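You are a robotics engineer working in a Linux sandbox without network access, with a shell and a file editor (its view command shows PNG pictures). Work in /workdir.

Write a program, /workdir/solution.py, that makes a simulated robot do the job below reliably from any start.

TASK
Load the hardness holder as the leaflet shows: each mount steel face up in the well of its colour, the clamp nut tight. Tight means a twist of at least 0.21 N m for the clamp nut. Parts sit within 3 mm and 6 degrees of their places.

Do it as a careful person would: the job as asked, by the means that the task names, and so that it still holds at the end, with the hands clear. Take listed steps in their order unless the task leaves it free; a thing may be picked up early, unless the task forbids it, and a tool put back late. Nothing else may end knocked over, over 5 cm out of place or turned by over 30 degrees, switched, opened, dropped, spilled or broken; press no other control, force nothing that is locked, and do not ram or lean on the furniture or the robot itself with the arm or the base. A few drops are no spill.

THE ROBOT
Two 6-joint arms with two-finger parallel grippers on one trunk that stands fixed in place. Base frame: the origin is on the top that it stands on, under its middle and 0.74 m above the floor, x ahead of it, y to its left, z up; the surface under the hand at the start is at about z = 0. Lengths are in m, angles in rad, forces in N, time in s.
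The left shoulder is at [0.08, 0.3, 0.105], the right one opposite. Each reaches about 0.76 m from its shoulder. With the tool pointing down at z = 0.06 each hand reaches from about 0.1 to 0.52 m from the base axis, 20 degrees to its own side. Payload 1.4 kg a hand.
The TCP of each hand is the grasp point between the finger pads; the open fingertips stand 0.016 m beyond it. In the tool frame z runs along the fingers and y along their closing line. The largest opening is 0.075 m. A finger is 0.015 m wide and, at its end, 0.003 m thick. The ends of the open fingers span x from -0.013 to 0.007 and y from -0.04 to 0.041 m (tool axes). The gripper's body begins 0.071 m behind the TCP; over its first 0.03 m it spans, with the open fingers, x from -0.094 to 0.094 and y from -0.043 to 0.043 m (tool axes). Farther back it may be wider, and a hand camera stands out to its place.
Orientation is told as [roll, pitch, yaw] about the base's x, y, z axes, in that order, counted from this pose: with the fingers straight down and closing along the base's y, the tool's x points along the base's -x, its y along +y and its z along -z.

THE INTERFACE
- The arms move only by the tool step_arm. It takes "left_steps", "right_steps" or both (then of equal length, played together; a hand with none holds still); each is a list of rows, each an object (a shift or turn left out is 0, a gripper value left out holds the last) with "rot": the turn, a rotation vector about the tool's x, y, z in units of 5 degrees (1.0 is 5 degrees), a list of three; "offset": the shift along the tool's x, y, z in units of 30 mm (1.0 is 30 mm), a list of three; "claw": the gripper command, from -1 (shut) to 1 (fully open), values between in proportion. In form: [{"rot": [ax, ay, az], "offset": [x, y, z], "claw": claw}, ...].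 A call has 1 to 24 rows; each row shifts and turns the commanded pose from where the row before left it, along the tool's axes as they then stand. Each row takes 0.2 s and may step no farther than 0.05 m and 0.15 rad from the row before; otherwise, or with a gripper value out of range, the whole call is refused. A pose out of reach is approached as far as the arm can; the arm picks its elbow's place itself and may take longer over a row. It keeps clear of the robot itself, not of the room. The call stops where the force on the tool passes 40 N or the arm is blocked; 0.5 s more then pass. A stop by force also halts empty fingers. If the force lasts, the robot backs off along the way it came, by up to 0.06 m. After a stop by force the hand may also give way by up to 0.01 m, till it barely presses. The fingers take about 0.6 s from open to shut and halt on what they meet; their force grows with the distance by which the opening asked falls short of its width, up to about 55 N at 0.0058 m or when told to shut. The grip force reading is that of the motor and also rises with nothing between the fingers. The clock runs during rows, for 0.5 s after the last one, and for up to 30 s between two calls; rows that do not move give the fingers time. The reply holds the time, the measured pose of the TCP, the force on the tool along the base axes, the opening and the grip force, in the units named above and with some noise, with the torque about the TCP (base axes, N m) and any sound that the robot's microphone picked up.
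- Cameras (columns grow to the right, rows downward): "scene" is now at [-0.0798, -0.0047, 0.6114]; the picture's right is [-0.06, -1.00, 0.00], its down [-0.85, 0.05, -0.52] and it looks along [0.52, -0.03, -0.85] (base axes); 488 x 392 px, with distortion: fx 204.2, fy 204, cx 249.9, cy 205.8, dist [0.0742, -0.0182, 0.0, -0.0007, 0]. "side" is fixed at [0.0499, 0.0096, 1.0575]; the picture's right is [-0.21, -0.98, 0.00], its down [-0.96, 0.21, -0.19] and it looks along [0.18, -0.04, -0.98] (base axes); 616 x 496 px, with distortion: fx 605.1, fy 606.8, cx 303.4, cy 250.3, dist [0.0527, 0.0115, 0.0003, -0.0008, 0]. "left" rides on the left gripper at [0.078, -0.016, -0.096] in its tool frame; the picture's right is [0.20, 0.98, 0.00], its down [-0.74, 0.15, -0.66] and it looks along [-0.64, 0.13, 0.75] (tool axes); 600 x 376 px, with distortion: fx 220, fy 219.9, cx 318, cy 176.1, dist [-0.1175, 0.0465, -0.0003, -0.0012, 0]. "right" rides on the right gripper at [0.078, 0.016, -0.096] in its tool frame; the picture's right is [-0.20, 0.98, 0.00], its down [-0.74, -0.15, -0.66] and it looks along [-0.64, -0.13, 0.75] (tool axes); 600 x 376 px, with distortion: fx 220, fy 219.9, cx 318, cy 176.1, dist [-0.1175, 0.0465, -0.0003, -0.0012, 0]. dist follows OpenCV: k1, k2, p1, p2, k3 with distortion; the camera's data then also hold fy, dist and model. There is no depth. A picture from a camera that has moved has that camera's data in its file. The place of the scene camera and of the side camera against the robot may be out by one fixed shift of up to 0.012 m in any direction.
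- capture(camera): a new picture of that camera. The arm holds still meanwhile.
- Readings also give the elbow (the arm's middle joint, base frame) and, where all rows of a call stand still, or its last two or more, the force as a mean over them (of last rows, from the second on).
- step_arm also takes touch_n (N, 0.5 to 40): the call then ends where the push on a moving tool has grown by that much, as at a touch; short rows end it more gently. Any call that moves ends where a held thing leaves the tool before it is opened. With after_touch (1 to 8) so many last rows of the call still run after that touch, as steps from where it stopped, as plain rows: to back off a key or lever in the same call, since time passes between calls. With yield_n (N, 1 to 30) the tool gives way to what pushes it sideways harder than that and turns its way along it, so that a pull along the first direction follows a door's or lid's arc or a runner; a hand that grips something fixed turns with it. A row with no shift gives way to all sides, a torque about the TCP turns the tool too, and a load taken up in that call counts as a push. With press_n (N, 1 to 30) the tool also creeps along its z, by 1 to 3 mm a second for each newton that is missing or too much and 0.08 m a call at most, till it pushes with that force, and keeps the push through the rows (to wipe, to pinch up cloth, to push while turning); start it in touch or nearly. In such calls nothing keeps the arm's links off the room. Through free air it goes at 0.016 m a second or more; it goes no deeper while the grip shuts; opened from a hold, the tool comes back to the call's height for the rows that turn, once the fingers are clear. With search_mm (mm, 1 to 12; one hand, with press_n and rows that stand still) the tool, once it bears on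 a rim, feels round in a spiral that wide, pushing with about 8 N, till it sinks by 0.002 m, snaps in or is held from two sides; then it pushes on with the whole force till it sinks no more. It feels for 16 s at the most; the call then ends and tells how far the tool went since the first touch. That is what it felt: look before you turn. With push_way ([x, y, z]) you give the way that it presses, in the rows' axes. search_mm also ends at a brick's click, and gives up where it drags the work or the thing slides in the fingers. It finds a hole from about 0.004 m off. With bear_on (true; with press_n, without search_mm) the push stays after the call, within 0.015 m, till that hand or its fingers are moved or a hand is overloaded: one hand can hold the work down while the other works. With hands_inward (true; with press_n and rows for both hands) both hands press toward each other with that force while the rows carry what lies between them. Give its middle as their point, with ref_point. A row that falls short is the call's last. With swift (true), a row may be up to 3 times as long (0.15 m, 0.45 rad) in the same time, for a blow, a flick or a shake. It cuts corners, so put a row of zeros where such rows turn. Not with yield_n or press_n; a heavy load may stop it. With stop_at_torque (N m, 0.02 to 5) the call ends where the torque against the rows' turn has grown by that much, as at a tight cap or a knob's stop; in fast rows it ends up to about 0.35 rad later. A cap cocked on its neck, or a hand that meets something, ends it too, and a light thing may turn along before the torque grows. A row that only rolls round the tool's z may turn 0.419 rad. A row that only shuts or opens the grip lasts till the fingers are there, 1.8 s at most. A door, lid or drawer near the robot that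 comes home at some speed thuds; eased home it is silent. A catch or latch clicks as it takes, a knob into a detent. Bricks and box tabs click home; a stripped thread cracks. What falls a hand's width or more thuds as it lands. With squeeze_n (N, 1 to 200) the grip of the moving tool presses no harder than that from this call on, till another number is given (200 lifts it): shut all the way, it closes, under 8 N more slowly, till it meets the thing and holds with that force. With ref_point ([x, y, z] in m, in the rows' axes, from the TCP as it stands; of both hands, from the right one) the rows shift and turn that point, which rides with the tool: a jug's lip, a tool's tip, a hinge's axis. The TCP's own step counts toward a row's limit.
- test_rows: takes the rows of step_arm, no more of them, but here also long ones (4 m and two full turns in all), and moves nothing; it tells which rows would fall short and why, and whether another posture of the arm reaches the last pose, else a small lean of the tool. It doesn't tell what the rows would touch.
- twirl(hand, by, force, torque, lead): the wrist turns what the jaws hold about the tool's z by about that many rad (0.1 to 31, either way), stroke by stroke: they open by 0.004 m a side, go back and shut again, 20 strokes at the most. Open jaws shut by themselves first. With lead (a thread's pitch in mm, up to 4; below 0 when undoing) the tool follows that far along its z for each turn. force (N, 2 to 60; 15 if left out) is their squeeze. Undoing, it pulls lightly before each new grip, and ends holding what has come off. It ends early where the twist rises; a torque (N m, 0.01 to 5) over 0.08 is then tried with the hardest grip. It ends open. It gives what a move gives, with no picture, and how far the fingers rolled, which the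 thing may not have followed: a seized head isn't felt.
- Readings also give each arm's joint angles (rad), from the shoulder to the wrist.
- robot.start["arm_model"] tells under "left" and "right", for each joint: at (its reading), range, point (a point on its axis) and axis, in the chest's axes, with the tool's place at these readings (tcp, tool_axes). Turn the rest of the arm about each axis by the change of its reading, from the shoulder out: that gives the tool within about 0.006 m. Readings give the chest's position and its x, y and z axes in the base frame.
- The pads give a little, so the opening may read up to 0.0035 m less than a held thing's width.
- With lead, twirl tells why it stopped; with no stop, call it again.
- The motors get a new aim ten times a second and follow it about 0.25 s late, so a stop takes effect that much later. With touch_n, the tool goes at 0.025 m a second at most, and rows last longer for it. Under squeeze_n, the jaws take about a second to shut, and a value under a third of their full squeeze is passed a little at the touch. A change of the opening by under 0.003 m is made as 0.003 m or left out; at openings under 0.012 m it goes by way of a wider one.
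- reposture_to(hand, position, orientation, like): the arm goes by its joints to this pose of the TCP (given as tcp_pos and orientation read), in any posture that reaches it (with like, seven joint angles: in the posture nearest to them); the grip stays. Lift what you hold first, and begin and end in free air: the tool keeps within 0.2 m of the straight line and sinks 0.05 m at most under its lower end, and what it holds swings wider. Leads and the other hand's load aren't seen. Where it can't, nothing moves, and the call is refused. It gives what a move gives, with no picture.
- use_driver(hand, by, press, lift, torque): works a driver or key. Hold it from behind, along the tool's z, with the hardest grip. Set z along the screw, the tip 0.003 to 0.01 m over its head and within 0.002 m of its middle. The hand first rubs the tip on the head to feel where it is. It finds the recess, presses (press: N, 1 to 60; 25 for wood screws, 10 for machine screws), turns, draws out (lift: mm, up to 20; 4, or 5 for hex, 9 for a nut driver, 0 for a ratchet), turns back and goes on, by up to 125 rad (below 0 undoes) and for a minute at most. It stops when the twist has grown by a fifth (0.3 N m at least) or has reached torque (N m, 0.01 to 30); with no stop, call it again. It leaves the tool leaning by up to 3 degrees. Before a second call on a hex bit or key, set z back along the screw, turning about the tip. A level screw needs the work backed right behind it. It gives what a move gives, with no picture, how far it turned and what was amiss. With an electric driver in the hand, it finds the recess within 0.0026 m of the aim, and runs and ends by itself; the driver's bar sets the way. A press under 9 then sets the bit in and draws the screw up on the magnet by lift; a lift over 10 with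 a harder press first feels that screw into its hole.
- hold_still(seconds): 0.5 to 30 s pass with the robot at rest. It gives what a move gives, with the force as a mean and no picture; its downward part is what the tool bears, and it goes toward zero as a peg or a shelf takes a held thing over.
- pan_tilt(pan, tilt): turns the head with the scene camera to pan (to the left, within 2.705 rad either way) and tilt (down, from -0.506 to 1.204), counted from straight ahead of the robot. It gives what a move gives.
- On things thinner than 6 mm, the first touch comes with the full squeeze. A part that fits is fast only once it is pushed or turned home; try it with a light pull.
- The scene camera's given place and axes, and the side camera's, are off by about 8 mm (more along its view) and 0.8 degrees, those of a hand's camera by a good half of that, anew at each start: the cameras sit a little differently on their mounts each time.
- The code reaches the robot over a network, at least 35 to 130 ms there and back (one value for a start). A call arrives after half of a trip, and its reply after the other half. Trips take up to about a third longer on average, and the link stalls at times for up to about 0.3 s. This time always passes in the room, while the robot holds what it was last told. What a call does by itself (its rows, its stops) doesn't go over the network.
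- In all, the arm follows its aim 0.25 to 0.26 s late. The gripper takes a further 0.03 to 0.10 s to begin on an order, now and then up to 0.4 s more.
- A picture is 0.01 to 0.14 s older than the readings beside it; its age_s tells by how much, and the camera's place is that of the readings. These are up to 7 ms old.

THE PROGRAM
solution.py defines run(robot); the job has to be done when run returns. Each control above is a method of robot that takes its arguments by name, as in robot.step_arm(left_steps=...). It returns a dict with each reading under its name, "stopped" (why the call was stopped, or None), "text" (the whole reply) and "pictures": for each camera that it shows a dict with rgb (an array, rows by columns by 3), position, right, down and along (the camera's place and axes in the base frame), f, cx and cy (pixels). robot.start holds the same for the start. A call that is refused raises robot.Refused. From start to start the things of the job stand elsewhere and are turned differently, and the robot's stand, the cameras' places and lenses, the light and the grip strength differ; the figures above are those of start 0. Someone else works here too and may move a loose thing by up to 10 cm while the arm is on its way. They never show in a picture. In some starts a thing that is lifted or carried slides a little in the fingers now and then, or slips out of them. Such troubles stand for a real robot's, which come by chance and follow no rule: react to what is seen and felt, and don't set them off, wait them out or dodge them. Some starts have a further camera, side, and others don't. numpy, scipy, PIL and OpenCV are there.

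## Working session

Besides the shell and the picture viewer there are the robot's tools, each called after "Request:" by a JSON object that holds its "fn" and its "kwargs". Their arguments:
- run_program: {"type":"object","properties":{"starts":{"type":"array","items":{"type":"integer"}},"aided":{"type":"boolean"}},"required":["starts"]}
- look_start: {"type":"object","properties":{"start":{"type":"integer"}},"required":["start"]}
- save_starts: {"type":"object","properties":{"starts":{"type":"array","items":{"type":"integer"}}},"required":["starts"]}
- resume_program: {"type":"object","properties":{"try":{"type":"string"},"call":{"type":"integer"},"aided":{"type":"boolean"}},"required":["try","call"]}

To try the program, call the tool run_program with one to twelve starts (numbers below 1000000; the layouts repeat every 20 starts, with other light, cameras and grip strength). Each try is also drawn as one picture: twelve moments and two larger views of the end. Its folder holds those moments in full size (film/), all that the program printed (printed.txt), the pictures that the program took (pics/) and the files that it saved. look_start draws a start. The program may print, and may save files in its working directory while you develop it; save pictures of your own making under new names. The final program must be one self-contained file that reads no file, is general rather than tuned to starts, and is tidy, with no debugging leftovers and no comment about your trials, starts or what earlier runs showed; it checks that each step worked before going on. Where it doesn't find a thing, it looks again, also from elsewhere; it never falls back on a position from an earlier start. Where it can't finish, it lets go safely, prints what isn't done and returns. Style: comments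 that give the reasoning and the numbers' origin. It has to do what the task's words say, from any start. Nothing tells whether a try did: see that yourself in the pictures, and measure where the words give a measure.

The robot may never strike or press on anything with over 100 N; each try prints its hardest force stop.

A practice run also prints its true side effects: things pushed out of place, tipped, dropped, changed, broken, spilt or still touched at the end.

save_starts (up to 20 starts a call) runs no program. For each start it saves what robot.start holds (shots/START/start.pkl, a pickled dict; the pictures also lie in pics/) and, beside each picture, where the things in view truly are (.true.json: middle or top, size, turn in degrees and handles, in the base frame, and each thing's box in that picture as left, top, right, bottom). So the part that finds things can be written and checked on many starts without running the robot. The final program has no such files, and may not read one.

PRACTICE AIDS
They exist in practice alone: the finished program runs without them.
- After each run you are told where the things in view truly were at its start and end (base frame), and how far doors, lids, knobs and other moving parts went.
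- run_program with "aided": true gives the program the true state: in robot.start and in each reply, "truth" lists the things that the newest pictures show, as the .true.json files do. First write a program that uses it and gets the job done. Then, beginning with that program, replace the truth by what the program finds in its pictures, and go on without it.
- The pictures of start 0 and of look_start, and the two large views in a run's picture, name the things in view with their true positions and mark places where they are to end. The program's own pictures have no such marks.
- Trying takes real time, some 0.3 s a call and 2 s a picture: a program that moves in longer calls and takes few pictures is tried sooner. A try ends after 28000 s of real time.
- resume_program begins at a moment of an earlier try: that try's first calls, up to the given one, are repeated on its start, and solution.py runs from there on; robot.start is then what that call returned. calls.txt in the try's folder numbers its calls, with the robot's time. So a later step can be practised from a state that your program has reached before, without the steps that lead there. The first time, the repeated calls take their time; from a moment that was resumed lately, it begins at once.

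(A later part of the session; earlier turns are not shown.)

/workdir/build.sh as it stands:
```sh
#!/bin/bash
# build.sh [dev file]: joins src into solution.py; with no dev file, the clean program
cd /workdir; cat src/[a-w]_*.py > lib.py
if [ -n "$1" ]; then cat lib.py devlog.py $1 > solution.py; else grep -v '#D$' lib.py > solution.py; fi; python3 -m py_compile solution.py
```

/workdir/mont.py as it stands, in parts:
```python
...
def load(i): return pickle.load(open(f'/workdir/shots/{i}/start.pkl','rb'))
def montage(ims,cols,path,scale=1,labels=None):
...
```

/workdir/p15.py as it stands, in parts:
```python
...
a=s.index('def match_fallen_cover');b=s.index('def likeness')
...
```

```bash
cd /workdir && sed -n '318,346p' src/h_job.py; cat src/g_plan.py
```

```text
                    if searches > 3:
                        break
                    self.seek(part)
                elif part.doubts or not part.quality or (part.kind == 'mount' and not part.steel):
                    self.inspect(part)
                    part.quality, part.doubts = part.quality or 1., 0
                    part.steel = part.steel or (part.p is not None and 'inferred')
                else:
                    self.pick(part, seat)
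            except Interrupted:
                note('INTERRUPTED', __import__('sys').exc_info()[1])  #D
                self.recover()
        raise GiveUp(f'the {part.name} would not go to its place')

    # -- taking hold --

    def pick(self, part, seat):
        move = plan(self.world, self.arms, part, seat, {arm: grips(arm, part) for arm in self.arms})
        note('plan', part, move)  #D
        if np.isinf(move.cost):
            raise GiveUp(f'there is no way to take the {part.name}')
        try:
            self.use(move.arm)
            self.reach(part, seat, move)
            self.take(part)
        except Interrupted:
            part.failed.append(move)
            if part.cross_sighted and (not part.quality or len(part.failed) > 2):
                part.forget()
# ------------------------------------------------------------------------------------------------
# Choosing where to look from, how to grip and where to set down
# ------------------------------------------------------------------------------------------------

# How far below a part's top it is pinched. The fingertips reach 5 mm further, and have to stay
# above the plate when the part is in its seat.
PINCH_DEPTH = {'mount': .004, 'pin': .007, 'cover': .006, 'washer': 0., 'nut': .005}
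# A part that is let go on its rim falls flat if it leans less than atan(width / height), which is
# 56 degrees for a mount and 19 for a pin. These limits (rad) keep well inside that.
SAFE_LEAN = {'mount': .6, 'pin': .15, 'cover': .08, 'washer': .3, 'nut': .5}
# How far a part may still be over its resting place when it is let go. The fingertips reach
# further down than the thin washer, so they touch first.
LAST_DROP = {'mount': .002, 'pin': .002, 'cover': .002, 'washer': .005, 'nut': .002}
YAWS = np.radians(np.arange(0, 360, 15))
BOSS_FLATS = np.arange(len(YAWS)) % 3 == 0      # the cover's boss is an octagon
PITCHES = np.radians(np.arange(-40, 49, 8))
# A pitched hand has less of the part in its pads, and sees less well how it holds it.
PITCH_COST = 5
# Tool axes with a level closing line, by pitch and yaw.
ATTITUDES = turn(2, YAWS) @ turn(1, PITCHES)[:, None] @ DOWN
HOVER = .03
RELAY_COST = 2.5        # what one more pick and place is worth, against awkward poses
STROKE_STEP = .12       # rad; a row of step_arm may turn by 0.15


def shortfall(value, least, enough):
    """A cost that is 0 from `enough` on, 1 at `least`, and infinite below that."""
    return np.where(value < least, np.inf, (np.maximum(enough - value, 0) / (enough - least)) ** 2)


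def lowest(cost, count=None):
    """The flat indices of the lowest finite costs, in order."""
    return cost.ravel().argsort()[:np.isfinite(cost).sum()][:count]


def pose_costs(arm, p, R, gap, but):
    """How awkward tool poses are, for the joints and for what stands around."""
    q, margin = arm.solve(p, R)
    cost = 2 * shortfall(np.minimum(margin, arm.solve(p + HOVER * UP, R)[1]), .03, .25)
    fine = np.isfinite(cost)
    if fine.any():
        (fingers, rest), clutter = arm.clearances(q[fine], gap, but)
        # The robot's own body is known only to 12 mm; the robot itself has the last word on that.
        cost[fine] += (3 * shortfall(fingers, .0005, .008) + 2 * shortfall(rest, .003, .025)
                       + 5 * shortfall(arm.own_clearance(q[fine]), -.012, .03))
        # Cloth that gets between the fingers is carried off; the hand's body only dents it.
        cost[fine] += (30 * shortfall(np.maximum(clutter[0], -.06), -.06, .03)
                       + 12 * shortfall(np.maximum(clutter[1], -.1), -.1, .01))
    return cost + 4 * behind_clutter(p + HOVER * UP + R @ arm.camera_place, p + R @ PINCH)


def aiming_costs(arm, R):
    """A slanting tool is less sure in place, and a camera that is nearly level cannot aim it."""
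    sight = R @ unit(PINCH - arm.camera_place)
    return PITCH_COST * tilt(R @ DOWN) ** 2 + 6 * shortfall(-sight[..., 2], .2, .6)


def viewpoint(arm, target, distance, wanted=-UP, tried=()):
    """Cost, posture and line of sight for a look at the target, as near the wanted way as can be.

    Lines of sight that were tried before are avoided.
    """
    yaw, pitch, aside, scale = (grid.ravel() for grid in np.meshgrid(
        YAWS, np.radians(range(-30, 31, 10)), (-.5, 0, .5), (.8, 1, 1.2)))
    R = turn(2, yaw) @ turn(1, pitch) @ DOWN
    # These rays are drawn well above the fingertips in the picture.
    ray = apply(R @ arm.camera_axes, unit(np.c_[aside, 0 * aside - .4, 0 * aside + 1]))
    p = target - distance * scale[:, None] * ray - R @ arm.camera_place
    q, margin = arm.solve(p, R)
    cost = (shortfall(margin, 0, .1) + 6 * (1 - ray @ wanted) + .3 * np.abs(q - arm.q).max(1)
            + np.abs(aside) + 2 * np.abs(scale - 1) + shortfall(p[:, 2], .07, .08)
            + 2 * behind_clutter(p + R @ arm.camera_place, target))
    for way in tried:
        cost += 3 * shortfall(np.linalg.norm(ray - way, axis=1), 0, .6)
    likely = cost.argsort()[:400]
    room, clutter = arm.clearances(q[likely], WIDEST, [arm.held])
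    room = np.min([*room, arm.own_clearance(q[likely])], 0)
    cost = cost[likely] + shortfall(room, .02, .04) + shortfall(np.min(clutter, 0), 0, .02)
    best = likely[cost.argmin()]
    return cost.min(), q[best], ray[best]


def opening(part):
    """The fingers' opening for reaching round a part whose place is known to some mm."""
    return 2 * part.radius + (.02 if part.kind == 'pin' else .014)


def release(part):
    """Their opening for letting go at a seat, where there is little room beside it."""
    return 2 * part.radius + .006


def grip_pose(world, part, p, R, yaw, pitch):
    """Tool poses that close squarely across a part's axis, about along the level line at `yaw`."""
    closing = turn(2, yaw)[..., 1]
    closing = unit(closing - (closing @ R[:, 2])[..., None] * R[:, 2])
    up = unit(UP - closing[..., 2:] * closing)
    tool = np.stack([np.cross(closing, up), closing, up], -1) @ turn(1, pitch) @ DOWN
    # Near the top of a standing part, near the +z end of a lying pin, else in the middle.
    end = (abs(R[2, 2]) > .5 or part.kind == 'pin') * (1 if R[2, 2] > -.5 else -1)
    place = p + end * R[:, 2] * (part.height / 2 - PINCH_DEPTH[part.kind]) - tool @ PINCH
    # On a low part the pinch moves up a little, so that the fingertips clear the ground. Of the
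    # washer's 4 mm, they cannot spare more than 0.5.
    tips = gripper_points(opening(part))[0]
    tips = place[..., None, :] + tips[tips[:, 2] > 0] @ transposed(tool)
    spare = .0005 if part.kind == 'washer' else .0015
    under = np.maximum(ground(tips), np.minimum(world.surface(tips, [part]), p[2] - part.rise(R)))
    lack = np.clip(spare - (tips[..., 2] - under).min(-1), 0, .004)
    return place + lack[..., None] * UP, tool


def grips(arm, part, yaws=None, pitches=PITCHES):
    """The ways to take a part where it is: cost, yaw, pitch, and the part's pose in the tool."""
    p, R = part.p, part.R
    if yaws is None and part.kind == 'cover':
        yaws = YAWS[BOSS_FLATS] + spin(R)
    elif yaws is None:
        yaws = (YAWS if abs(R[2, 2]) > .5 else YAWS[::12]) + np.arctan2(R[1, 2], R[0, 2])
    yaw, pitch = (grid.ravel() for grid in np.meshgrid(yaws, pitches))
    place, tool = grip_pose(arm.world, part, p, R, yaw, pitch)
    cost = (pose_costs(arm, place, tool, opening(part), [part]) + PITCH_COST * pitch ** 2
            + shortfall(-np.abs(tool[:, 2, 1]), -.45, 0))
    for move in part.failed:
        if move.arm is arm:
            cost += 2 * np.exp(-(wrap(yaw - move.yaw) / .4) ** 2 - ((pitch - move.pitch) / .3) ** 2)
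    order = lowest(cost)
    back = transposed(tool[order])
    return cost[order], yaw[order], pitch[order], apply(back, p - place[order]), back @ R


def grip_cost(arms, part):
    return min(grips(arm, part)[0].min(initial=np.inf) for arm in arms)


def in_the_way(world, arms, part):
    """The neighbours, two at most, that had best be taken away before the part is gripped."""
    def cost_without(others):
        places = [other.p for other in others]
        for other in others:
            other.p = None
        cost = grip_cost(arms, part)
        for other, p in zip(others, places):
            other.p = p
        return cost + len(others)

    # An open finger and its clearance take up 3 cm. What is under the cover has to stay.
    near = [other for other in world.parts if other is not part and other.p is not None
            and np.linalg.norm(other.p - part.p) < other.solids[0][1] + part.radius + .03
            and (part.kind in ('mount', 'pin') or not other.seated)]
    return min((others for count in range(3) for others in itertools.combinations(near, count)),
               key=cost_without)


def standing_costs(arm, part, p, gap):
    """Costs, by pitch and yaw, of having the hand on the part while it stands upright at p."""
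    place, tool = grip_pose(arm.world, part, p, np.eye(3), *np.meshgrid(YAWS, PITCHES))
    return pose_costs(arm, place, tool, gap, [part]) + PITCH_COST * PITCHES[:, None] ** 2


class Seat:
    """Where a part belongs: its middle, and the turns that it may have there.

    Its underside meets the seat at the height `rim`, and ends at the height `floor`.
    """

    def __init__(self, part, xy, floor, rim, yaws=YAWS):
        self.p = np.array([xy[0], xy[1], floor + part.height / 2])
        self.floor, self.rim, self.yaws = floor, rim, np.array(yaws)


class Move:
    """One pick and place: the arm, the grip's yaw and pitch, and the part's pose at the end."""

    def __init__(self, cost=np.inf, arm=None, yaw=0., pitch=0., p=None, R=None, final=False):
        self.cost, self.arm, self.yaw, self.pitch = cost, arm, yaw, pitch
        self.p, self.R, self.final = p, R, final


def cheapest(moves):
    return min(moves, key=lambda move: move.cost, default=Move())


def direct_move(arm, part, ways, seat):
    """The best of these grips for taking the part straight to its seat."""
    cost, yaw, pitch, held_p, held_R = ways
    R = turn(2, seat.yaws)
    tool = R @ transposed(held_R)[:, None]
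    place = seat.p + LAST_DROP[part.kind] * UP - apply(tool, held_p[:, None])
    cost = cost[:, None] + aiming_costs(arm, tool)
    over = place + (seat.rim - seat.floor) * UP
    cost = cost + 2 * shortfall(arm.solve(over, tool)[1], .03, .15)
    # Only the likeliest are worth the test for clearance.
    likely = np.unravel_index(lowest(cost, 400), cost.shape)
    if not len(likely[0]):
        return Move()
    cost = cost[likely] + pose_costs(arm, place[likely], tool[likely], release(part), [part])
    grip, end = (index[cost.argmin()] for index in likely)
    return Move(cost.min(), arm, yaw[grip], pitch[grip], seat.p, R[end], True)


class Relays:
    """Free spots on the board for setting a part down, and the cost of going on from each."""

    def __init__(self, world, arms, part, seat):
        self.part, width = part, part.solids[0][1]
        spots = np.mgrid[-.055:.14:.035, -.29:.3:.03, 0:1].reshape(3, -1).T + BOARD[4] * UP
        room = np.min([np.linalg.norm((spots - centre)[:, :2], axis=1) - radius
                       for centre, _, radius, _ in world.cylinders([part])], 0)
        spots = spots[(room > width + .018) & inside(BOARD, spots, -min(width + .015, .06))
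                      & ~inside(PLATE, spots, width + .008)]
        self.spots = spots[np.abs(spots[:, 1]).argsort()[:40]]
        self.standing = {arm: np.array([standing_costs(arm, part, spot + part.height / 2 * UP,
                                                       opening(part)) for spot in self.spots])
                         .reshape(-1, *ATTITUDES.shape[:2]) for arm in arms}
        # From a standing part, by its turn: the hand keeps its pitch and its yaw on the part.
        self.upright = np.full((len(self.spots), len(YAWS)), np.inf)
        for arm in arms if seat else ():
            there = (standing_costs(arm, part, seat.p + LAST_DROP[part.kind] * UP, release(part))
                     + aiming_costs(arm, ATTITUDES))
            if part.kind == 'cover':
                there[:, ~BOSS_FLATS] = np.inf
            there = np.min([np.roll(there, -step, 1) for step in yaw_steps(seat.yaws)], 0)
            self.upright = np.minimum(self.upright, np.stack(
                [(self.standing[arm] + np.roll(there, step, 1)).min((1, 2))
                 for step in range(len(YAWS))], 1))
        if not seat:
            self.upright[:] = 0
        # From a lying part, by where its top points: the hand has to come leaning over that end.
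        best = np.min(list(self.standing.values()), 0)
        self.lying = 2 * RELAY_COST + 5 + np.minimum(
            best[:, -3:].min(1), np.roll(best[:, :2].min(1), len(YAWS) // 2, 1))

    def move(self, arm, ways):
        """The best of these grips for a move to one of the spots, counting what is then left."""
        part, (cost, yaw, pitch, held_p, held_R) = self.part, (values[:120] for values in ways)
        R = ATTITUDES @ held_R[:, None, None]
        lean, safe = tilt(R), SAFE_LEAN[part.kind]
        heading = yaw_steps(np.arctan2(R[..., 1, 2], R[..., 0, 2]))
        onward = self.upright[:, yaw_steps(spin(R))] + 5 * shortfall(-lean, -safe, 0) ** 2
        if part.kind in ('mount', 'pin', 'nut'):    # on its side a mount is steady within 33 deg
            onward = np.minimum(onward, self.lying[:, heading]
                                + 3 * shortfall(-np.abs(lean - np.pi / 2), -.4, 0))
        total = RELAY_COST + cost[:, None, None] + self.standing[arm][:, None] + onward
        likely = lowest(total, 60)
        if not len(likely):
            return Move()
        spot, grip, *attitude = np.unravel_index(likely, total.shape)
        tool, R = ATTITUDES[tuple(attitude)], R[(grip, *attitude)]
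        p = self.spots[spot] + part.rise(R)[:, None] * UP
        # The table was for an upright part held as usual; this is the pose as it will truly be.
        place = p + LAST_DROP[part.kind] * UP - apply(tool, held_p[grip])
        truly = pose_costs(arm, place, tool, opening(part), [part])
        total = total.ravel()[likely] + np.maximum(0, truly - self.standing[arm][(spot, *attitude)])
        best = total.argmin()
        return Move(total[best], arm, yaw[grip[best]], pitch[grip[best]], p[best], R[best])


def yaw_steps(angles):
    return np.round(angles / YAWS[1]).astype(int) % len(YAWS)


def plan(world, arms, part, seat, ways):
    """The best next move for a part, given each arm's ways to grip it. No seat: just aside."""
    ways = {arm: way for arm, way in ways.items() if len(way[0])}
    moves = [direct_move(arm, part, way, seat) for arm, way in ways.items()
             if seat and (part.kind != 'mount' or part.steel == 'seen') and not part.ill_held]
    if ways and cheapest(moves).cost > RELAY_COST + min(way[0][0] for way in ways.values()) + 1:
        relays = Relays(world, arms, part, seat)
        moves += [relays.move(arm, way) for arm, way in ways.items()]
    return cheapest(moves)


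def stroke_yaws(arm, p):
    """The yaws, clockwise, through which the upright hand can turn about this point."""
    yaws = -STROKE_STEP * np.arange(-25, 26) - arm.solve(p, DOWN)[0][5]
    q, margin = arm.solve(p + np.zeros((len(yaws), 3)), turn(2, yaws) @ DOWN)
    fine = (margin > .005) & (arm.own_clearance(q) > .02)
    runs = [[yaw for yaw, _ in run] for ok, run
            in itertools.groupby(zip(yaws, fine), key=lambda entry: entry[1]) if ok]
    return np.array(max(runs, key=len, default=[]))
```

```bash
cd /workdir && cat src/e_track.py src/f_find.py
```

```text
# ------------------------------------------------------------------------------------------------
# Measuring a part in a picture
# ------------------------------------------------------------------------------------------------

SHIFTS = np.mgrid[-5:6, -5:6, 0:1].reshape(3, -1).T * .0016        # over the ground
SLIDES = np.mgrid[-9:10, 0:1, -9:10].reshape(3, -1).T * .0015      # over the pads


def outline(part, eye):
    """The part's visible edges in its own frame, for an eye given in that frame."""
    middle, radius, height = part.solids[0]
    eye, half = eye - middle * UP, height / 2
    bearing, aside = np.arctan2(eye[1], eye[0]), np.hypot(eye[0], eye[1])
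    # The side faces the eye within `spread` of its bearing.
    spread = np.arccos(min(radius / max(aside, 1e-6), 1))
    count, spacing = (16, .0015) if part.kind == 'pin' else (28, .0025)
    edges = []
    if part.kind == 'cover':
        top = middle + half
        far = bearing + np.linspace(spread, 2 * np.pi - spread, 70)[1:-1]
        near = bearing + np.linspace(-1.4, 1.4, 10)
        edges = [arc([0, 0, top], COVER_RADIUS, far),
                 arc([0, 0, middle - half], COVER_RADIUS,
                     bearing + spread * np.linspace(-.9, .9, int(spread / .08))),
                 arc([0, 0, part.height / 2], BORE, near)]
        edges += [arc(well * [1, 1, 0] + top * UP, WINDOW, near) for well in WELLS.values()]
        edges += [circle([x, 0, top], PIN_HOLE, 16) for x in (-PIN_CIRCLE, PIN_CIRCLE)]
        return np.vstack(edges)
    # The rims are chamfered by 0.5 mm, and a smooth side fades 0.25 mm inside its silhouette.
    fade = .00025 * (part.kind in ('mount', 'pin'))
    for end in (1, -1):
        if end * eye[2] > half:
            edges.append(circle([0, 0, end * (half - .0002)], radius - .0001, count))
        else:
            edges.append(arc([0, 0, end * (half - .0002 - fade)], radius - .0001 - fade,
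                             bearing + spread * np.linspace(-.9, .9, count // 2)))
    # Seen from along the axis, the sides shrink to nothing.
    sides = int(height * aside / np.linalg.norm(eye) / spacing)
    for angle in (bearing - spread, bearing + spread)[:2 * (sides > 1)]:
        foot = (radius - fade) * np.array([np.cos(angle), np.sin(angle), 0])
        edges.append(line(foot - half * UP, foot + half * UP, sides, ends=(.12, .88)))
    return moved(np.vstack(edges), middle * UP, np.eye(3))


def refit(view, world, part, pose, shifts, turns, reaches=(4, 3, 2, 2)):
    """Fit the part near a pose. It may move by about these shifts (m) and turns (rad)."""
    p, R = pose
    shifts, turns = np.reshape(shifts, (-1, 3)), np.reshape(turns, (-1, 3))
    edges = outline(part, R.T @ (view.p - p))

    def pose_at(z):
        return p + z[:len(shifts)] @ shifts, rotation(z[len(shifts):] @ turns) @ R

    # So small a move hardly changes what is hidden.
    free = ~world.hidden(view.p, moved(edges, p, R)[:, :3], [part])
    fit = Fit(view, lambda z: moved(edges, *pose_at(z)), len(shifts) + len(turns), reaches,
              lambda points: view.shows(points) & free)
    fit.p, fit.R = pose_at(fit.z)
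    return fit


def best_shift(views, part, p, R, shifts=SHIFTS, odds=1):
    """Try the outline at all these shifts: the best merit (0 to 1) and the place that has it."""
    merit = np.zeros(len(shifts))
    for view in views:
        edges = moved(outline(part, R.T @ (view.p - p)), p, R)
        pixels, normals = view.project(edges[:, :3] + shifts[:, None]), view.normals(edges)[1]
        step = normals * max(1, .001 * view.focal[0] / np.linalg.norm(p - view.p))
        across, along = (np.linalg.norm(view.sample(pixels + way) - view.sample(pixels - way),
                                        axis=-1) for way in (step, step[:, ::-1] * [-1, 1]))
        seen = view.open_at(pixels)
        merit += (odds * (seen * (across - along) / (across + 20)).sum(1)
                  / np.maximum(seen.sum(1), .5 * len(normals)) / len(views))
    return merit.max(), p + shifts[merit.argmax()] * merit.any()


def facing(view, p, R):
    """The part's axes, turned over if need be so that z is the end that faces the camera."""
    return R if (view.p - p) @ R[:, 2] > 0 else R @ DOWN


def face_marks(view, part, p, R):
    """Read the end face z of a part: is there a mount's steel on it, or a bore?

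    The steel is a bolt cut lengthwise: a T, 19 mm long, with a head of 17 by 5 mm and a shank 9 mm
    wide. Gives the shares of the face's colour variance that a T and that a bore explain, and the
    axes turned so that x runs from the T's head to its end. None if the face is not in view.
    """
    grid = np.mgrid[-.0125:.0126:.0005, -.0125:.0126:.0005].reshape(2, -1).T
    grid = grid[np.linalg.norm(grid, axis=1) < .0128]
    points = p + np.c_[grid, np.full(len(grid), part.height / 2)] @ R.T
    seen = view.shows(points)
    if seen.mean() < .7 or unit(view.p - p) @ R[:, 2] < .3:
        return None
    grid, colours = grid[seen], view.sample(view.project(points[seen])[None])[0]
    colours = colours - colours.mean(0)
    angles = np.radians(np.arange(360))
    along = np.outer(np.cos(angles), grid[:, 0]) + np.outer(np.sin(angles), grid[:, 1])
    across = np.abs(np.outer(np.cos(angles), grid[:, 1]) - np.outer(np.sin(angles), grid[:, 0]))
    depth = np.maximum(np.minimum(.0095 - np.abs(along), .0045 - across),
                       np.minimum(.0025 - np.abs(along + .007), .0085 - across))
    shape = np.tanh(np.vstack([depth, .005 - np.linalg.norm(grid, axis=1)]) / .0008)
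    shape = unit(shape - shape.mean(1, keepdims=True))
    # A floor of 2 grey levels keeps the grain of a plain face from counting as a pattern.
    share = ((shape @ colours) ** 2).sum(1) / ((colours ** 2).sum() + 4 * colours.size)
    return share[:-1].max(), share[-1], R @ turn(2, angles[share[:-1].argmax()])


def adopt(view, part, p, R):
    """Take over a measured pose. An outline tells nothing of spin or ends, so these are kept."""
    if part.kind != 'cover' and part.p is not None:
        axis = part.R.T @ R[:, 2]
        R = part.R @ tipped_to(axis if axis[2] > 0 else -axis)
    part.p, part.R = p, R if part.kind == 'mount' or R[2, 2] > -.5 else R @ DOWN
    marks = face_marks(view, part, p, facing(view, p, R)) if part.kind == 'mount' else None
    # The steel is a mirror: what it reflects can spoil its shape, so only clear readings count.
    if marks and marks[0] > (.6 if part.steel == 'seen' else .4):
        change = rotation_vector(part.R.T @ marks[2])
        # A reading scatters by 2 degrees; one that agrees with those before is averaged in.
        share = .4 if part.steel == 'seen' and np.linalg.norm(change) < .1 else 1
        part.R, part.steel = part.R @ rotation(share * change), 'seen'


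def measure_grip(view, arm):
    """Measure how the held part sits in the fingers. If that is unsure, mark it as ill held."""
    part, (p, R) = arm.held, arm.pose()
    pinch = p + R @ PINCH

    def fitted(*start):
        # The pads fix the part sideways, but it may slide on them and swivel between them.
        return refit(view, arm.world, part, start, np.diag([.001, .0007, .001]) @ R.T,
                     np.diag([.01, .03, .03 * (part.kind == 'cover')]) @ R.T)

    # Along the line of sight a fit is biased by some tenths of a mm. So that this does not add up,
    # every fit starts from the same place in the fingers until the part has plainly moved.
    fit = fitted(part.p if arm.taken_at is None else p + R @ arm.taken_at, part.R)
    # So little shows of a pin in its hole that a wide search would find false matches.
    sunk = part.p[2] - part.rise(part.R) < ground(part.p) - .002 and fit.used < 20
    if fit.support < .6 + .1 * (part.kind == 'cover') and not sunk:
        swivels = [rotation(angle * R[:, 1]) for angle in np.arange(-1.6, 1.61, .1)]
        if part.kind == 'cover':        # the pads may have turned its boss from corner to flat
            swivels += [rotation(angle * part.R[:, 2]) for angle in np.arange(-.4, .41, .04)]
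        # One view hardly tells a slide along its line of sight; a downward one is likeliest.
        slides = SLIDES @ R.T
        odds = 1 - np.linalg.norm(slides * [25, 25, 5], axis=1)
        starts = [(*best_shift([view], part, pinch + swivel @ (part.p - pinch), swivel @ part.R,
                               slides, odds - .05 * np.linalg.norm(swivel - np.eye(3))),
                   swivel @ part.R) for swivel in swivels]
        starts.sort(key=lambda start: -start[0])
        near, best = fit, fit.support + .12
        for slid in (fitted(*start[1:]) for start in starts[:3]):
            # A disc's silhouette suits two swivels; the smaller is the likelier. And it has to
            # fit better not merely by hiding its misfits behind the fingers.
            merit = slid.support - .3 * np.linalg.norm(slid.R[:, 2] - part.R[:, 2])
            if (merit > best and slid.support > .5 and slid.used > 16
                    and slid.support * slid.used > near.support * near.used):
                fit, best = slid, merit
        # Only the wide cover shows well enough how far off it is to be trusted after a slide.
        far = np.linalg.norm(fit.p - part.p) > .004 or fit.R[:, 2] @ part.R[:, 2] < np.cos(.2)
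        part.ill_held |= fit.support < .45 or (far and part.kind != 'cover')
    arm.last_fit = fit  #D
    if fit.support < .35:
        return
    # The glint on a rim feigns up to 3 degrees of swivel, so less than 4 is not believed. The
    # lower end, which is what has to be aimed, is seen directly and stays as fitted.
    if part.kind != 'cover' and fit.R[:, 2] @ part.R[:, 2] > np.cos(.07):
        fit.p, fit.R = fit.p + part.height / 2 * (part.R - fit.R)[:, 2], part.R
    adopt(view, part, fit.p, fit.R)
    arm.grip = R.T @ (part.p - p), R.T @ part.R
    if arm.taken_at is None or np.linalg.norm(arm.grip[0] - arm.taken_at) > .0013:
        arm.taken_at = arm.grip[0]


# ------------------------------------------------------------------------------------------------
# Finding parts
# ------------------------------------------------------------------------------------------------

# Each colour's range of hue (degrees), and the way in log RGB that it differs from board and table.
HUES = {'green': (125, 165), 'blue': (200, 235), 'red': (-12, 12), 'yellow': (39, 62),
        'brass': (29, 58)}
STANDS_OUT = {'green': (-1, 1, 0), 'blue': (-1, 0, 1), 'red': (1, -1, 0), 'yellow': (.5, .5, -1),
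              'brass': (.5, .5, -1), 'white': (0, .5, .5), 'black': (-.5, -.5, 0)}
# Where parts can be, as a box: the board and 12 cm around it, but not behind the leaflet's foot.
BENCH = (-.21, -.45, .19, .45)
CORNERS = np.array([[1, 1, 0], [-1, 1, 0], [1, -1, 0], [-1, -1, 0]])


def has_colour(colours, name):
    """How well (0 to 1) colours have a part's hue, or its want of one. Glare pales them a lot."""
    hsv = cv2.cvtColor(colours.reshape(1, -1, 3), cv2.COLOR_RGB2HSV).reshape(colours.shape)
    hue, saturation = hsv[..., 0], hsv[..., 1]
    if name not in HUES:
        return np.clip((.36 - saturation) / .1, 0, 1)
    low, high = HUES[name]
    beyond = np.abs(wrap(hue - (low + high) / 2, 360)) - (high - low) / 2
    return np.clip(1 - beyond / 5, 0, 1) * np.clip((saturation - .12) / .1, 0, 1)


def standing_out(colours, name):
    """A level that is higher on a part of this colour than around it."""
    logs = np.log(colours + 8)
    # Shadows are as dark as a black part under glare, but on the table they are brown.
    tint = .4 * np.abs(logs[..., 0] - logs[..., 2]) * (name == 'black')
    return logs @ np.float32(STANDS_OUT[name]) - tint


def blobs(view, part, count=4):
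    """Places where a patch of the part's size and colour stands out on most sides."""
    pitch, (_, radius, height) = .002, part.solids[0]
    points, image = view.plan_view(BENCH[:2], BENCH[2:], BOARD[4] + .7 * height, pitch)
    seen = view.shows(points) & (np.linalg.norm(points - view.p, axis=-1) < .42)
    image = cv2.GaussianBlur(image, (0, 0), 1)
    level, own = standing_out(image, part.colour), has_colour(image, part.colour)
    total = sides = 0
    for way in circle([0, 0, 0], 1 / pitch, 16)[:, :2]:
        inner, outer = (tuple(np.round(way * (radius + out)).astype(int)) for out in (-.004, .008))
        both = np.roll(seen, inner, (0, 1)) & np.roll(seen, outer, (0, 1))
        contrast = np.roll(level, inner, (0, 1)) - np.roll(level, outer, (0, 1))
        total = total + both * np.roll(own, inner, (0, 1)) * np.clip(contrast / .25, -1, 1)
        sides = sides + both
    merit = cv2.GaussianBlur(total / np.maximum(sides, 12), (0, 0), 1.5)
    peaks = (merit == cv2.dilate(merit, np.ones((11, 11)))) & (merit > .35)
    return points[peaks][merit[peaks].argsort()[::-1][:count]]


def resting_poses(view, part, spot, surface):
    """The poses in which the part could rest on the line of sight to a spot, with their odds.

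    surface(xy) gives the height of what there is to rest on.
    """
    headings = np.radians(np.arange(0, 360, 20))
    if part.kind == 'cover':
        attitudes = turn(2, np.radians(np.arange(0, 180, 5)))
    else:
        leans = (.5, .8, 1.05, 1.3) if part.kind == 'pin' else (.3, .5, .8, 1.2)
        attitudes = [np.eye(3)] + [turn(2, heading) @ turn(1, lean) for lean in (*leans, np.pi / 2)
                                   for heading in headings]
    stand = STANDS[2]
    p = view.p + (spot - view.p) * (stand[3] + part.height / 2 - view.p[2]) / (spot[2] - view.p[2])
    if part.kind == 'washer' and np.linalg.norm(p[:2] - stand[:2]) < .015:
        yield p, np.eye(3), 1.
        return
    # A mount that falls into a well may stand, lean or lie in it. The nut's hub fits a window.
    sunk = COVER_SEAT if part.kind == 'nut' else FLOOR
    levels = {0, BOARD[4], PLATE[4], sunk, *surface(np.linspace(spot, view.p, 40)[:12])}
    for R, level in itertools.product(attitudes, levels):
        p = view.p + (spot - view.p) * (level + part.rise(R) - view.p[2]) / (spot[2] - view.p[2])
        # What is under the part and at its two ends; the place is still unsure by some mm.
        reach = np.hypot(part.radius, part.height / 2) * unit(R[:, 2] * [1, 1, 0])
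        under = surface(p + .007 * CORNERS)
        if level == sunk:
            holes = {'mount': WELLS.values(), 'pin': PIN_HOLES * (R[2, 2] == 1).item(),
                     'nut': [*WELLS.values()] * (under.max() > PLATE[4] and R[2, 2] > .8).item()}
            if any(np.linalg.norm((p - hole)[:2]) < .012 for hole in holes.get(part.kind, ())):
                yield p, R, 1. if R[2, 2] == 1 else .9
        elif R[2, 2] == 1:
            if level in under and level >= surface(p + max(part.radius - .008, 0) * CORNERS).max():
                yield p, R, 1.
        elif R[2, 2] < .01:
            if level in under:
                yield p, R, .9
        elif level == surface(p + reach):
            # A part leans only on something: mostly a step, seldom cloth or another part.
            yield p, R, .95 if surface(p - reach) > level else .75


def match(view, world, part, spot, others):
    """The resting pose near a spot whose outline fits this view and the others best, or None."""
    tries = []
    for p, R, odds in resting_poses(view, part, spot, world.surface if others else ground):
        merit, p = best_shift([view, *others], part, p, R)
        tries.append((odds * merit, p, R, odds))
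    tries.sort(key=lambda entry: -entry[0])
    fits = []
    for _, p, R, odds in tries[:2] + [entry for entry in tries[2:] if entry[2][2, 2] == 1][:1]:
        leaning = .01 < R[2, 2] < 1
        turns = np.diag([.02, .02, .05] if part.kind == 'cover'
                        else [.1 * leaning, .1 * leaning, .1 * (R[2, 2] < 1)])
        for reaches in ((3, 2), (2, 2)):
            fit = refit(view, world, part, (p, R), np.diag([.002, .002, .0003 + .001 * leaning]),
                        turns[turns.any(1)], reaches)
            p, R = fit.p, fit.R
        checks = [refit(other, world, part, (p, R), .0007 * np.eye(3), [], (2, 2))
                  for other in others]
        enough = .5 if others else .7
        fit.score = odds * np.mean([f.support * min(f.in_view / enough, 1) for f in [fit, *checks]])
        fit.sups = [f.support for f in [fit, *checks]]  #D
        fits.append(fit)
    return max(fits, key=lambda fit: fit.score, default=None)


def likeness(view, world, part, p, R):
    """How well (0 to 1) what is seen there suits the part, round its outline and on its face."""
    middle, radius, height = part.solids[0]
    rims = moved(np.vstack([circle([0, 0, middle + end * height / 2], radius, 40)
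                            for end in (1, -1)]), p, R)[:, :3]
    hull = cv2.convexHull(view.project(rims).astype(np.float32), returnPoints=False).ravel()
    hull = rims[np.r_[hull, hull[0]]]
    run = np.r_[0, np.linalg.norm(np.diff(view.project(hull), axis=0), axis=1).cumsum()]
    points = np.stack([np.interp(np.arange(32) / 32 * run[-1], run, c) for c in hull.T], 1)
    # The colours 2 px, or 1.3 mm if that is more, to either side of the silhouette.
    pixels = view.project(points)
    out = unit(np.roll(pixels, -1, 0) - np.roll(pixels, 1, 0))[:, ::-1] * [1, -1]
    step = out * max(2, .0013 * view.focal[0] / np.linalg.norm(p - view.p))
    inner, outer = view.sample(pixels + np.array([-step, step]))
    seen = view.shows(points) & ~world.hidden(view.p, points, [part])
    contrast = standing_out(inner, part.colour) - standing_out(outer, part.colour)
    suits = (seen * has_colour(inner, part.colour) * np.clip(contrast / .12, 0, 1)).sum() \
        / max(seen.sum(), 20)
    # Black mount and nut, and yellow mount and washer, differ mainly in what is on their faces.
    if part.kind in ('mount', 'washer', 'nut'):
        marks = face_marks(view, part, p, facing(view, p, R))
        lead = (marks[0] - marks[1]) * (1 if part.kind == 'mount' else -1) if marks else 0
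        suits *= np.clip(.9 + lead, .4, 1)
    return suits


def sight(view, world, part, spot, others=()):
    """Match the part near a spot and score the result, from 0 to 1. None if nothing fits."""
    fit = match(view, world, part, spot, others)
    if fit:
        fit.shape = fit.score  #D
        fit.score *= np.mean([likeness(one, world, part, fit.p, fit.R) for one in [view, *others]])
        fit.view, fit.like = view, (part.kind, part.colour)
    return fit


def track(view, world, part):
    """Measure a part that is known to within some mm. It need not be in full view."""
    p, R = best_shift([view], part, part.p, part.R)[1], part.R
    upright = abs(R[2, 2]) > .995
    turns = np.diag([0, 0, .03] if upright else [.04 * (abs(R[2, 2]) > .1)] * 2 + [.04])
    # Away from the holder the camera's height is unsure, and the part's size has to tell it.
    shifts = np.diag([.002, .002, .0004 if view.trusted else .002])
    for reaches in ((3, 2), (2, 2)):
        fit = refit(view, world, part, (p, R), shifts, turns[turns.any(1)], reaches)
        p, R = fit.p, fit.R
    return fit.support > .55 and fit.used > 14 and likeness(view, world, part, p, R) > .2 and fit


def in_plain_view(view, world, part):
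    """Whether the part could not be missed in this picture, if it is where it is thought to be."""
    _, radius, height = part.solids[0]
    rim = circle(part.p + height / 4 * UP, radius, 12)[:, :3]
    return (np.linalg.norm(part.p - view.p) < .36 and unit(view.p - part.p)[2] > .55
            and (view.shows(rim, 8) & ~world.hidden(view.p, rim, [part])).mean() > .8)


def is_mirage(world, fit):
    return any(like == fit.like and np.linalg.norm(fit.p - p) < .012 for like, p in world.mirages)


def accounted_for(world, fit):
    """Whether a sighting is only another, known part seen again, or was found to be nothing."""
    beyond = fit.p + .03 * unit(fit.p - fit.view.p)
    for part in world.parts:
        for middle, radius, height in part.solids if part.p is not None else ():
            if behind_cylinder(fit.view.p, beyond[None], part.p + middle * part.R[:, 2],
                               part.R[:, 2], radius + .003, height + .004)[0]:
                return True
    return is_mirage(world, fit)


def assign(world, sightings, least):
    """Give the sightings that score at least so much to the missing parts, the best first."""
    for fit in sorted(sightings, key=lambda fit: -fit.score):
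        for part in world.missing():
            if fit.score >= least and fit.like == (part.kind, part.colour) \
                    and not accounted_for(world, fit):
                adopt(fit.view, part, fit.p, fit.R)
                part.quality = 0.


def credit(view, part, fit):
    """How far to believe a sighting. The plate is full of round things in the parts' colours."""
    marks = part.kind == 'mount' and face_marks(view, part, fit.p, facing(view, fit.p, fit.R))
    if not inside(PLATE, fit.p) or (marks and marks[0] > .45):
        return 1
    # An empty well is much like a black part, and its ring somewhat like one of its colour.
    if min(np.linalg.norm((fit.p - well)[:2]) for well in WELLS.values()) < .012:
        return .4 if part.colour == 'black' else .55
    return .7


def observe(view, world, parts):
    """Measure these parts anew where the picture shows them; forget those that are gone.

    Gives the sightings of whatever parts are then missing. The clear ones are taken at once.
    """
    for part in parts:
        if part.p is None or part.cross_sighted or not in_plain_view(view, world, part):
            continue
        fit = sight(view, world, part, part.p)
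        score = fit.score if fit else 0.
        quality = score * (1 if view.trusted else .8) / np.linalg.norm(part.p - view.p)
        if score > .4:
            part.doubts, part.confirmed = 0, True
            if quality > part.quality:
                adopt(view, part, fit.p, fit.R)
                part.quality = quality
        elif score < .25 and not behind_clutter(view.p, part.p):
            # Glare can hide a part from one place, but hardly from two.
            part.doubts += 1
            if part.doubts > 1:
                part.forget()
    sightings = []
    for part in {(part.kind, part.colour): part for part in world.missing()}.values():
        spots = list(blobs(view, part))
        if part.kind == 'mount' and view.shows(WELLS[part.colour]):
            spots.append(WELLS[part.colour] + .002 * UP)    # there it merges with its ring
        for fit in filter(None, (sight(view, world, part, spot) for spot in spots)):
            fit.score *= credit(view, part, fit)
            sightings.append(fit)
    assign(world, sightings, .7)
    return sightings


def blinded(view, world, part):
    """A copy of a view that is blind to known edges, and to the ring of the part's colour."""
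    view = copy.copy(view)
    view.mask = view.mask.copy()
    rims = [(well, radius) for name, well in WELLS.items() for radius in np.linspace(
        RING_INNER, RING_OUTER, 4 if name == part.colour != 'black' else 2)]
    if world.cover.p is not None:
        top = world.cover.p + (COVER_PLATE - world.cover.height / 2) * UP
        rims = rims * (not world.cover.seated) + [
            (top + world.cover.R @ (well * [1, 1, 0]), WINDOW) for well in WELLS.values()]
    rims += [(centre + height / 2 * UP, radius)
             for centre, axis, radius, height in world.cylinders() if abs(axis[2]) > .98]
    for centre, radius in rims:
        pixels = view.project(circle(centre, radius, 48)[:, :3])
        cv2.polylines(view.mask, [(16 * pixels).astype(np.int32)], True, 1, 2, shift=4)
    return view


def cross_sight(views, world, part):
    """The sightings of a part on the plate or the cover.

    Both are full of circles that deceive a single view, so all the views have to agree.
    """
    def over_them(p, margin):
        return inside(PLATE, p, margin) or (cover.p is not None and np.linalg.norm(
            (p - cover.p)[:2]) < COVER_RADIUS + margin)

    cover, fits = world.cover, []
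    blind = [blinded(view, world, part) for view in views]
    for view, first in zip(views, blind):
        spots = list(blobs(view, part))
        if part.kind == 'mount':
            spots.append(WELLS[part.colour] + .007 * UP)    # there it merges with its ring
        fits += [sight(first, world, part, spot, [other for other in blind if other is not first])
                 for spot in spots if over_them(spot, .045)]
    core = circle([0, 0, 0], .6 * min(part.radius, part.height / 2), 8)[:, :3]
    return [fit for fit in fits if fit and over_them(fit.p, .015) and not is_mirage(world, fit)
            and fit.p[2] > world.surface(fit.p + core).max() - .001]


def fallen_cover(view, world):
    """The best sighting of a cover that lies on the holder, or leans away from it."""
    cover, tries = world.cover, []
    spots = np.mgrid[-.15:.151:.006, -.18:.181:.006, 0:1].reshape(3, -1).T
    top = (COVER_PLATE - cover.height / 2) * UP
    for lean, level in itertools.product((0, .15, .3, .45), (0, BOARD[4], PLATE[4], COVER_SEAT)):
        R = turn(2, np.arctan2(spots[:, 1], spots[:, 0])) @ turn(1, lean)
        p = spots + (level + cover.rise(R))[:, None] * UP
        rims = [p[:, None] + circle(top, COVER_RADIUS + out, 24)[:, :3] @ transposed(R)
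                for out in (-.004, .004)]
        seen = view.shows(rims[0]) & view.shows(rims[1])
        inner, outer = (standing_out(view.sample(view.project(rim)), cover.colour) for rim in rims)
        # Brighter than what is round it, and evenly so, unlike the board round the dark plate.
        brighter = np.clip((inner - outer) / .25, -1, 1)
        uneven = np.minimum(np.abs(inner - np.median(inner, 1, keepdims=True)) / .25, 1)
        merit = (seen * (brighter - uneven)).sum(1) / np.maximum(seen.sum(1), 18)
        tries.append((merit.max(), p[merit.argmax()], R[merit.argmax()]))
    starts = [entry[1:] for entry in sorted(tries, key=lambda entry: -entry[0])[:4]]
    # The windows repeat after 60 degrees, the pins' holes after 180.
    for angles, reaches in ((range(0, 60, 10), (8, 6, 4, 3)), ((0, 60, 120), (3, 2, 2))):
        fit = max((refit(view, world, cover, (p, R @ turn(2, np.radians(angle))), .005 * np.eye(3),
                         .08 * np.eye(3), reaches) for p, R in starts for angle in angles),
                  key=lambda fit: fit.support)
        starts = [(fit.p, fit.R)]
    fit.score = fit.support * min(fit.in_view / .55, 1) * likeness(view, world, cover, fit.p, fit.R)
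    return fit
```

```bash
cd /workdir && export OMP_NUM_THREADS=1 OPENBLAS_NUM_THREADS=1 && python3 - <<'E'
import cv2,numpy as np,json
from mont import montage
ims=[];lab=[]
for n,h in ((486,'left'),(488,'left'),(492,'left'),(509,'right'),(512,'right'),(514,'right')):
    im=cv2.imread(f'runs/024_start152/pics/{n}_{h}.png')[...,::-1][70:230,250:410]
    im=np.clip((im/255.)**.6*255,0,255).astype(np.uint8)
    ims.append(cv2.resize(im,None,fx=3,fy=3,interpolation=cv2.INTER_CUBIC));lab.append(str(n))
    d=json.load(open(f'runs/024_start152/pics/{n}_{h}.json'));print(n,d['position'])
montage(ims,3,'v/a.png',1,lab)
E
awk '{print $1,$2,$4}' runs/024_start152/calls.txt | sed -n '405,450p' | tr '\n' ';'; head -3 runs/024_start152/calls.txt; grep -n test_rows runs/024_start152/calls.txt | wc -l; cat drop.py; cat res.py
```

```text
486 [0.0728, 0.1899, 0.1459]
488 [0.0782, 0.1901, 0.1288]
492 [0.0792, 0.191, 0.1283]
509 [0.0423, 0.1658, 0.1271]
512 [0.0419, 0.1674, 0.1274]
514 [0.0416, 0.1655, 0.1497]
405 529.2 capture;406 531.3 step_arm;407 531.4 capture;408 531.6 test_rows;409 536.0 step_arm;410 536.0 capture;411 537.4 step_arm;412 538.8 step_arm;413 538.9 capture;414 540.1 step_arm;415 540.2 capture;416 541.8 step_arm;417 543.2 step_arm;418 544.6 step_arm;419 544.6 capture;420 546.1 step_arm;421 546.2 capture;422 547.8 step_arm;423 547.9 capture;424 549.5 step_arm;425 549.5 capture;426 552.0 step_arm;427 553.9 step_arm;428 554.0 capture;429 554.2 test_rows;430 557.8 step_arm;431 557.9 capture;432 559.3 step_arm;433 559.4 capture;434 561.1 step_arm;435 561.1 capture;436 561.6 test_rows;437 564.4 step_arm;438 564.4 capture;439 564.9 test_rows;440 567.6 step_arm;441 567.7 capture;442 569.4 step_arm;443 569.4 capture;444 571.1 step_arm;445 571.1 capture;446 573.0 step_arm;447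 574.0 step_arm;448 574.0 capture;449 575.5 step_arm;450 576.8 step_arm;1 1.9 s step_arm
2 3.7 s step_arm
3 7.4 s step_arm
92


# ---- dev: practise recovery by letting parts fall on purpose ----
import hashlib
DROP = dict(mount=.3, pin=.4, cover=.3, washer=.5, nut=.5)
_send = Arm.send
PLANNED = {}
def send(self, rows, gap=None, **options):
    global RNG
    if not PLANNED:
        RNG = np.random.default_rng(int(hashlib.md5(repr(TAP.start['left_tcp_pos']).encode() + repr(TAP.start['right_tcp_pos']).encode()).hexdigest()[:8], 16))
        for p in self.world.parts: PLANNED[p.name] = int(RNG.choice([0, 1, 1, 1, 1, 2, 3, 4])) if RNG.random() < DROP[p.kind] else -1
    part = self.held
    moving = [i for i, r in enumerate(rows) if r]
    if part and gap is None and moving:
        PLANNED[part.name] -= 1
        if PLANNED[part.name] == -1:
            k = moving[int(len(moving) * RNG.uniform(.3, 1))]
            wide = float(2 * (2 * part.radius + .005) / WIDEST - 1)
            rows = [dict(r) for r in rows] + [{} for _ in range(6)]
            for i in range(k, len(rows)): rows[i]['claw'] = wide if i < k + 2 else -1.
            note('DROP', part, 'row %d of %d' % (k, len(moving)))
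    return _send(self, rows, gap, **options)
Arm.send = send
"""res.py RUN N [extra dev file]: build solution.py that resumes from the state saved at call N"""
import sys,pickle,base64,zlib,os,numpy as np
run,N=sys.argv[1],int(sys.argv[2])
if os.path.exists(f'runs/{run}/state_{N}.pkl'):
    st=pickle.load(open(f'runs/{run}/state_{N}.pkl','rb'));L=pickle.load(open(f'runs/{run}/log.pkl','rb'))
    H=[np.array(t['centre'])*[1,1,0] for t in L[0][1]['truth'] if t['name']=='holder base'][0]
else:
    H,S=pickle.load(open(f'runs/{run}/states.pkl','rb'));st=pickle.loads(S[N])
st.update(n=N,H=H)
open('dev_res.py','w').write("STATE = '%s'\n"%base64.b64encode(zlib.compress(pickle.dumps(st))).decode()+(open(sys.argv[3]).read() if len(sys.argv)>3 else ''))
os.system('./build.sh dev_res.py')
```

View /workdir/v/a.png

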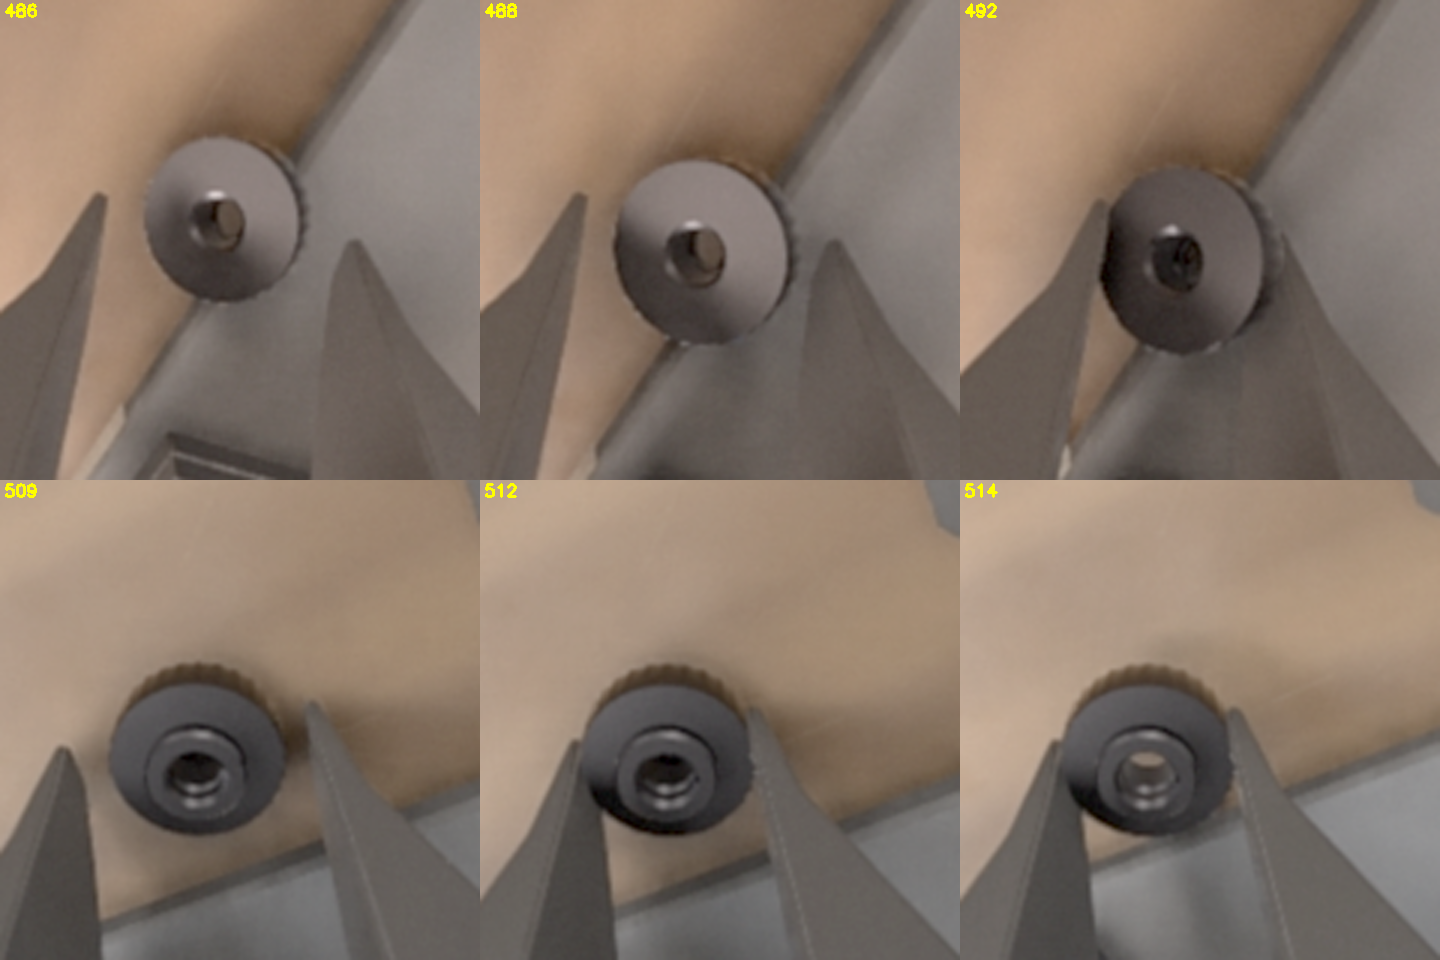

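```bash
cd /workdir && cp -r src src_v7 && grep -n "held" src/d_arm.py | head -30; cat build.sh; ls runs | tr '\n' ' ' | cut -c1-3000; echo; ls runs/022_start127 | head; cat src/w_run.py; ls *.py | tr '\n' ' '
```

```text
72:        self.held = self.grip = None        # the part in the fingers and its pose in the tool
246:        if self.held:
248:            self.held.p, self.held.R = p + R @ self.grip[0], R @ self.grip[1]
268:            if self.held and self.gap < 2 * self.held.radius - .008:
269:                self.held.forget()
270:                self.held, self.aim, self.in_step = None, self.q, False
386:        """Points on the rim of the held part, in the tool's frame."""
387:        if not self.held:
390:                for z, radius, height in self.held.solids]
400:        hand = np.vstack([*gripper_points(wide)] + ([load] if self.held else []))
411:            room, clutter = self.clearances(samples, wide, [self.held], load)
420:                return self.follow([*way, *descent], stride=.03 if self.held else .045, gap=gap)
#!/bin/bash
# build.sh [dev file]: joins src into solution.py; with no dev file, the clean program
cd /workdir; cat src/[a-w]_*.py > lib.py
if [ -n "$1" ]; then cat lib.py devlog.py $1 > solution.py; else grep -v '#D$' lib.py > solution.py; fi; python3 -m py_compile solution.py
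002_start1 003_start0 004_start11 004_start12 004_start4 005_start16 005_start2 005_start4 006_start15 006_start4 007_start15 008_start15 009_start15 010_start15 011_start21 011_start22 011_start23 011_start24 011_start25 011_start26 011_start27 011_start28 011_start31 011_start32 011_start33 011_start36 012_start22 012_start24 012_start35 013_start35 014_start35 015_start35 016_start35 017_start35 018_start40 018_start42 018_start44 018_start45 018_start49 018_start51 018_start52 018_start56 019_start62 019_start63 019_start66 019_start67 019_start68 019_start69 019_start70 019_start72 019_start73 019_start76 020_start83 020_start84 020_start85 020_start90 020_start91 020_start92 020_start94 020_start96 020_start97 020_start98 020_start99 021_start100 021_start101 021_start102 021_start106 021_start107 021_start109 021_start110 021_start113 021_start115 021_start118 022_start120 022_start121 022_start125 022_start127 022_start128 022_start129 022_start134 022_start137 023_start143 023_start144 023_start145 023_start146 023_start148 023_start151 023_start152 023_start153 023_start154 023_start156 023_start157 023_start159 024_start152 024_start160 024_start161 024_start162 024_start164 024_start167 024_start169 024_start170 024_start171 024_start172 024_start175 024_start178 

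calls.txt
film
film.png
log.pkl
out.txt
pics
printed.txt
solution.py
states.pkl
views.pkl
def run(robot):
    job = Job(robot)
    try:
        job.run()
    except (GiveUp, Interrupted, robot.Refused) as why:
        print(f'Stopped: {why}.')
    with contextlib.suppress(robot.Refused):
        job.leave()
    undone = [f'the {part.name} is not in its place' for part in job.world.loose()]
    undone += ['the clamp nut is not tight'] * (not job.tight)
    print('Not done: ' + '; '.join(undone) + '.' if undone else 'The holder is loaded and tight.')
clean_v1.py clean_v2.py dev_22.py dev_res.py devlog.py drop.py ds.py e10.py e11.py e2.py e3.py e4.py e5.py e6.py e7.py e8.py e9.py empty.py explib.py fing0.py fing1.py geo1.py geo10.py geo2.py geo3.py geo4.py geo5.py geo6.py geo7.py geo8.py geo9.py kin.py kin0.py lib.py mk22.py mock.py mont.py p1.py p10.py p11.py p12.py p13.py p14.py p15.py p16.py p17.py p18.py p19.py p2.py p20.py p21.py p3.py p4.py p5.py p6.py p7.py p8.py p9.py replay.py rerun.py res.py sh.py show.py solution.py st.py t1.py t10.py t11.py t12.py t13.py t14.py t15.py t16.py t17.py t18.py t19.py t2.py t20.py t21.py t22.py t23.py t24.py t25.py t26.py t27.py t28.py t29.py t3.py t30.py t31.py t32.py t33.py t34.py t35.py t36.py t37.py t38.py t39.py t4.py t40.py t41.py t42.py t43.py t44.py t45.py t46.py t47.py t48.py t49.py t5.py t50.py t51.py t52.py t53.py t54.py t55.py t56.py t57.py t6.py t7.py t8.py t9.py vis0.py vs.py 
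```

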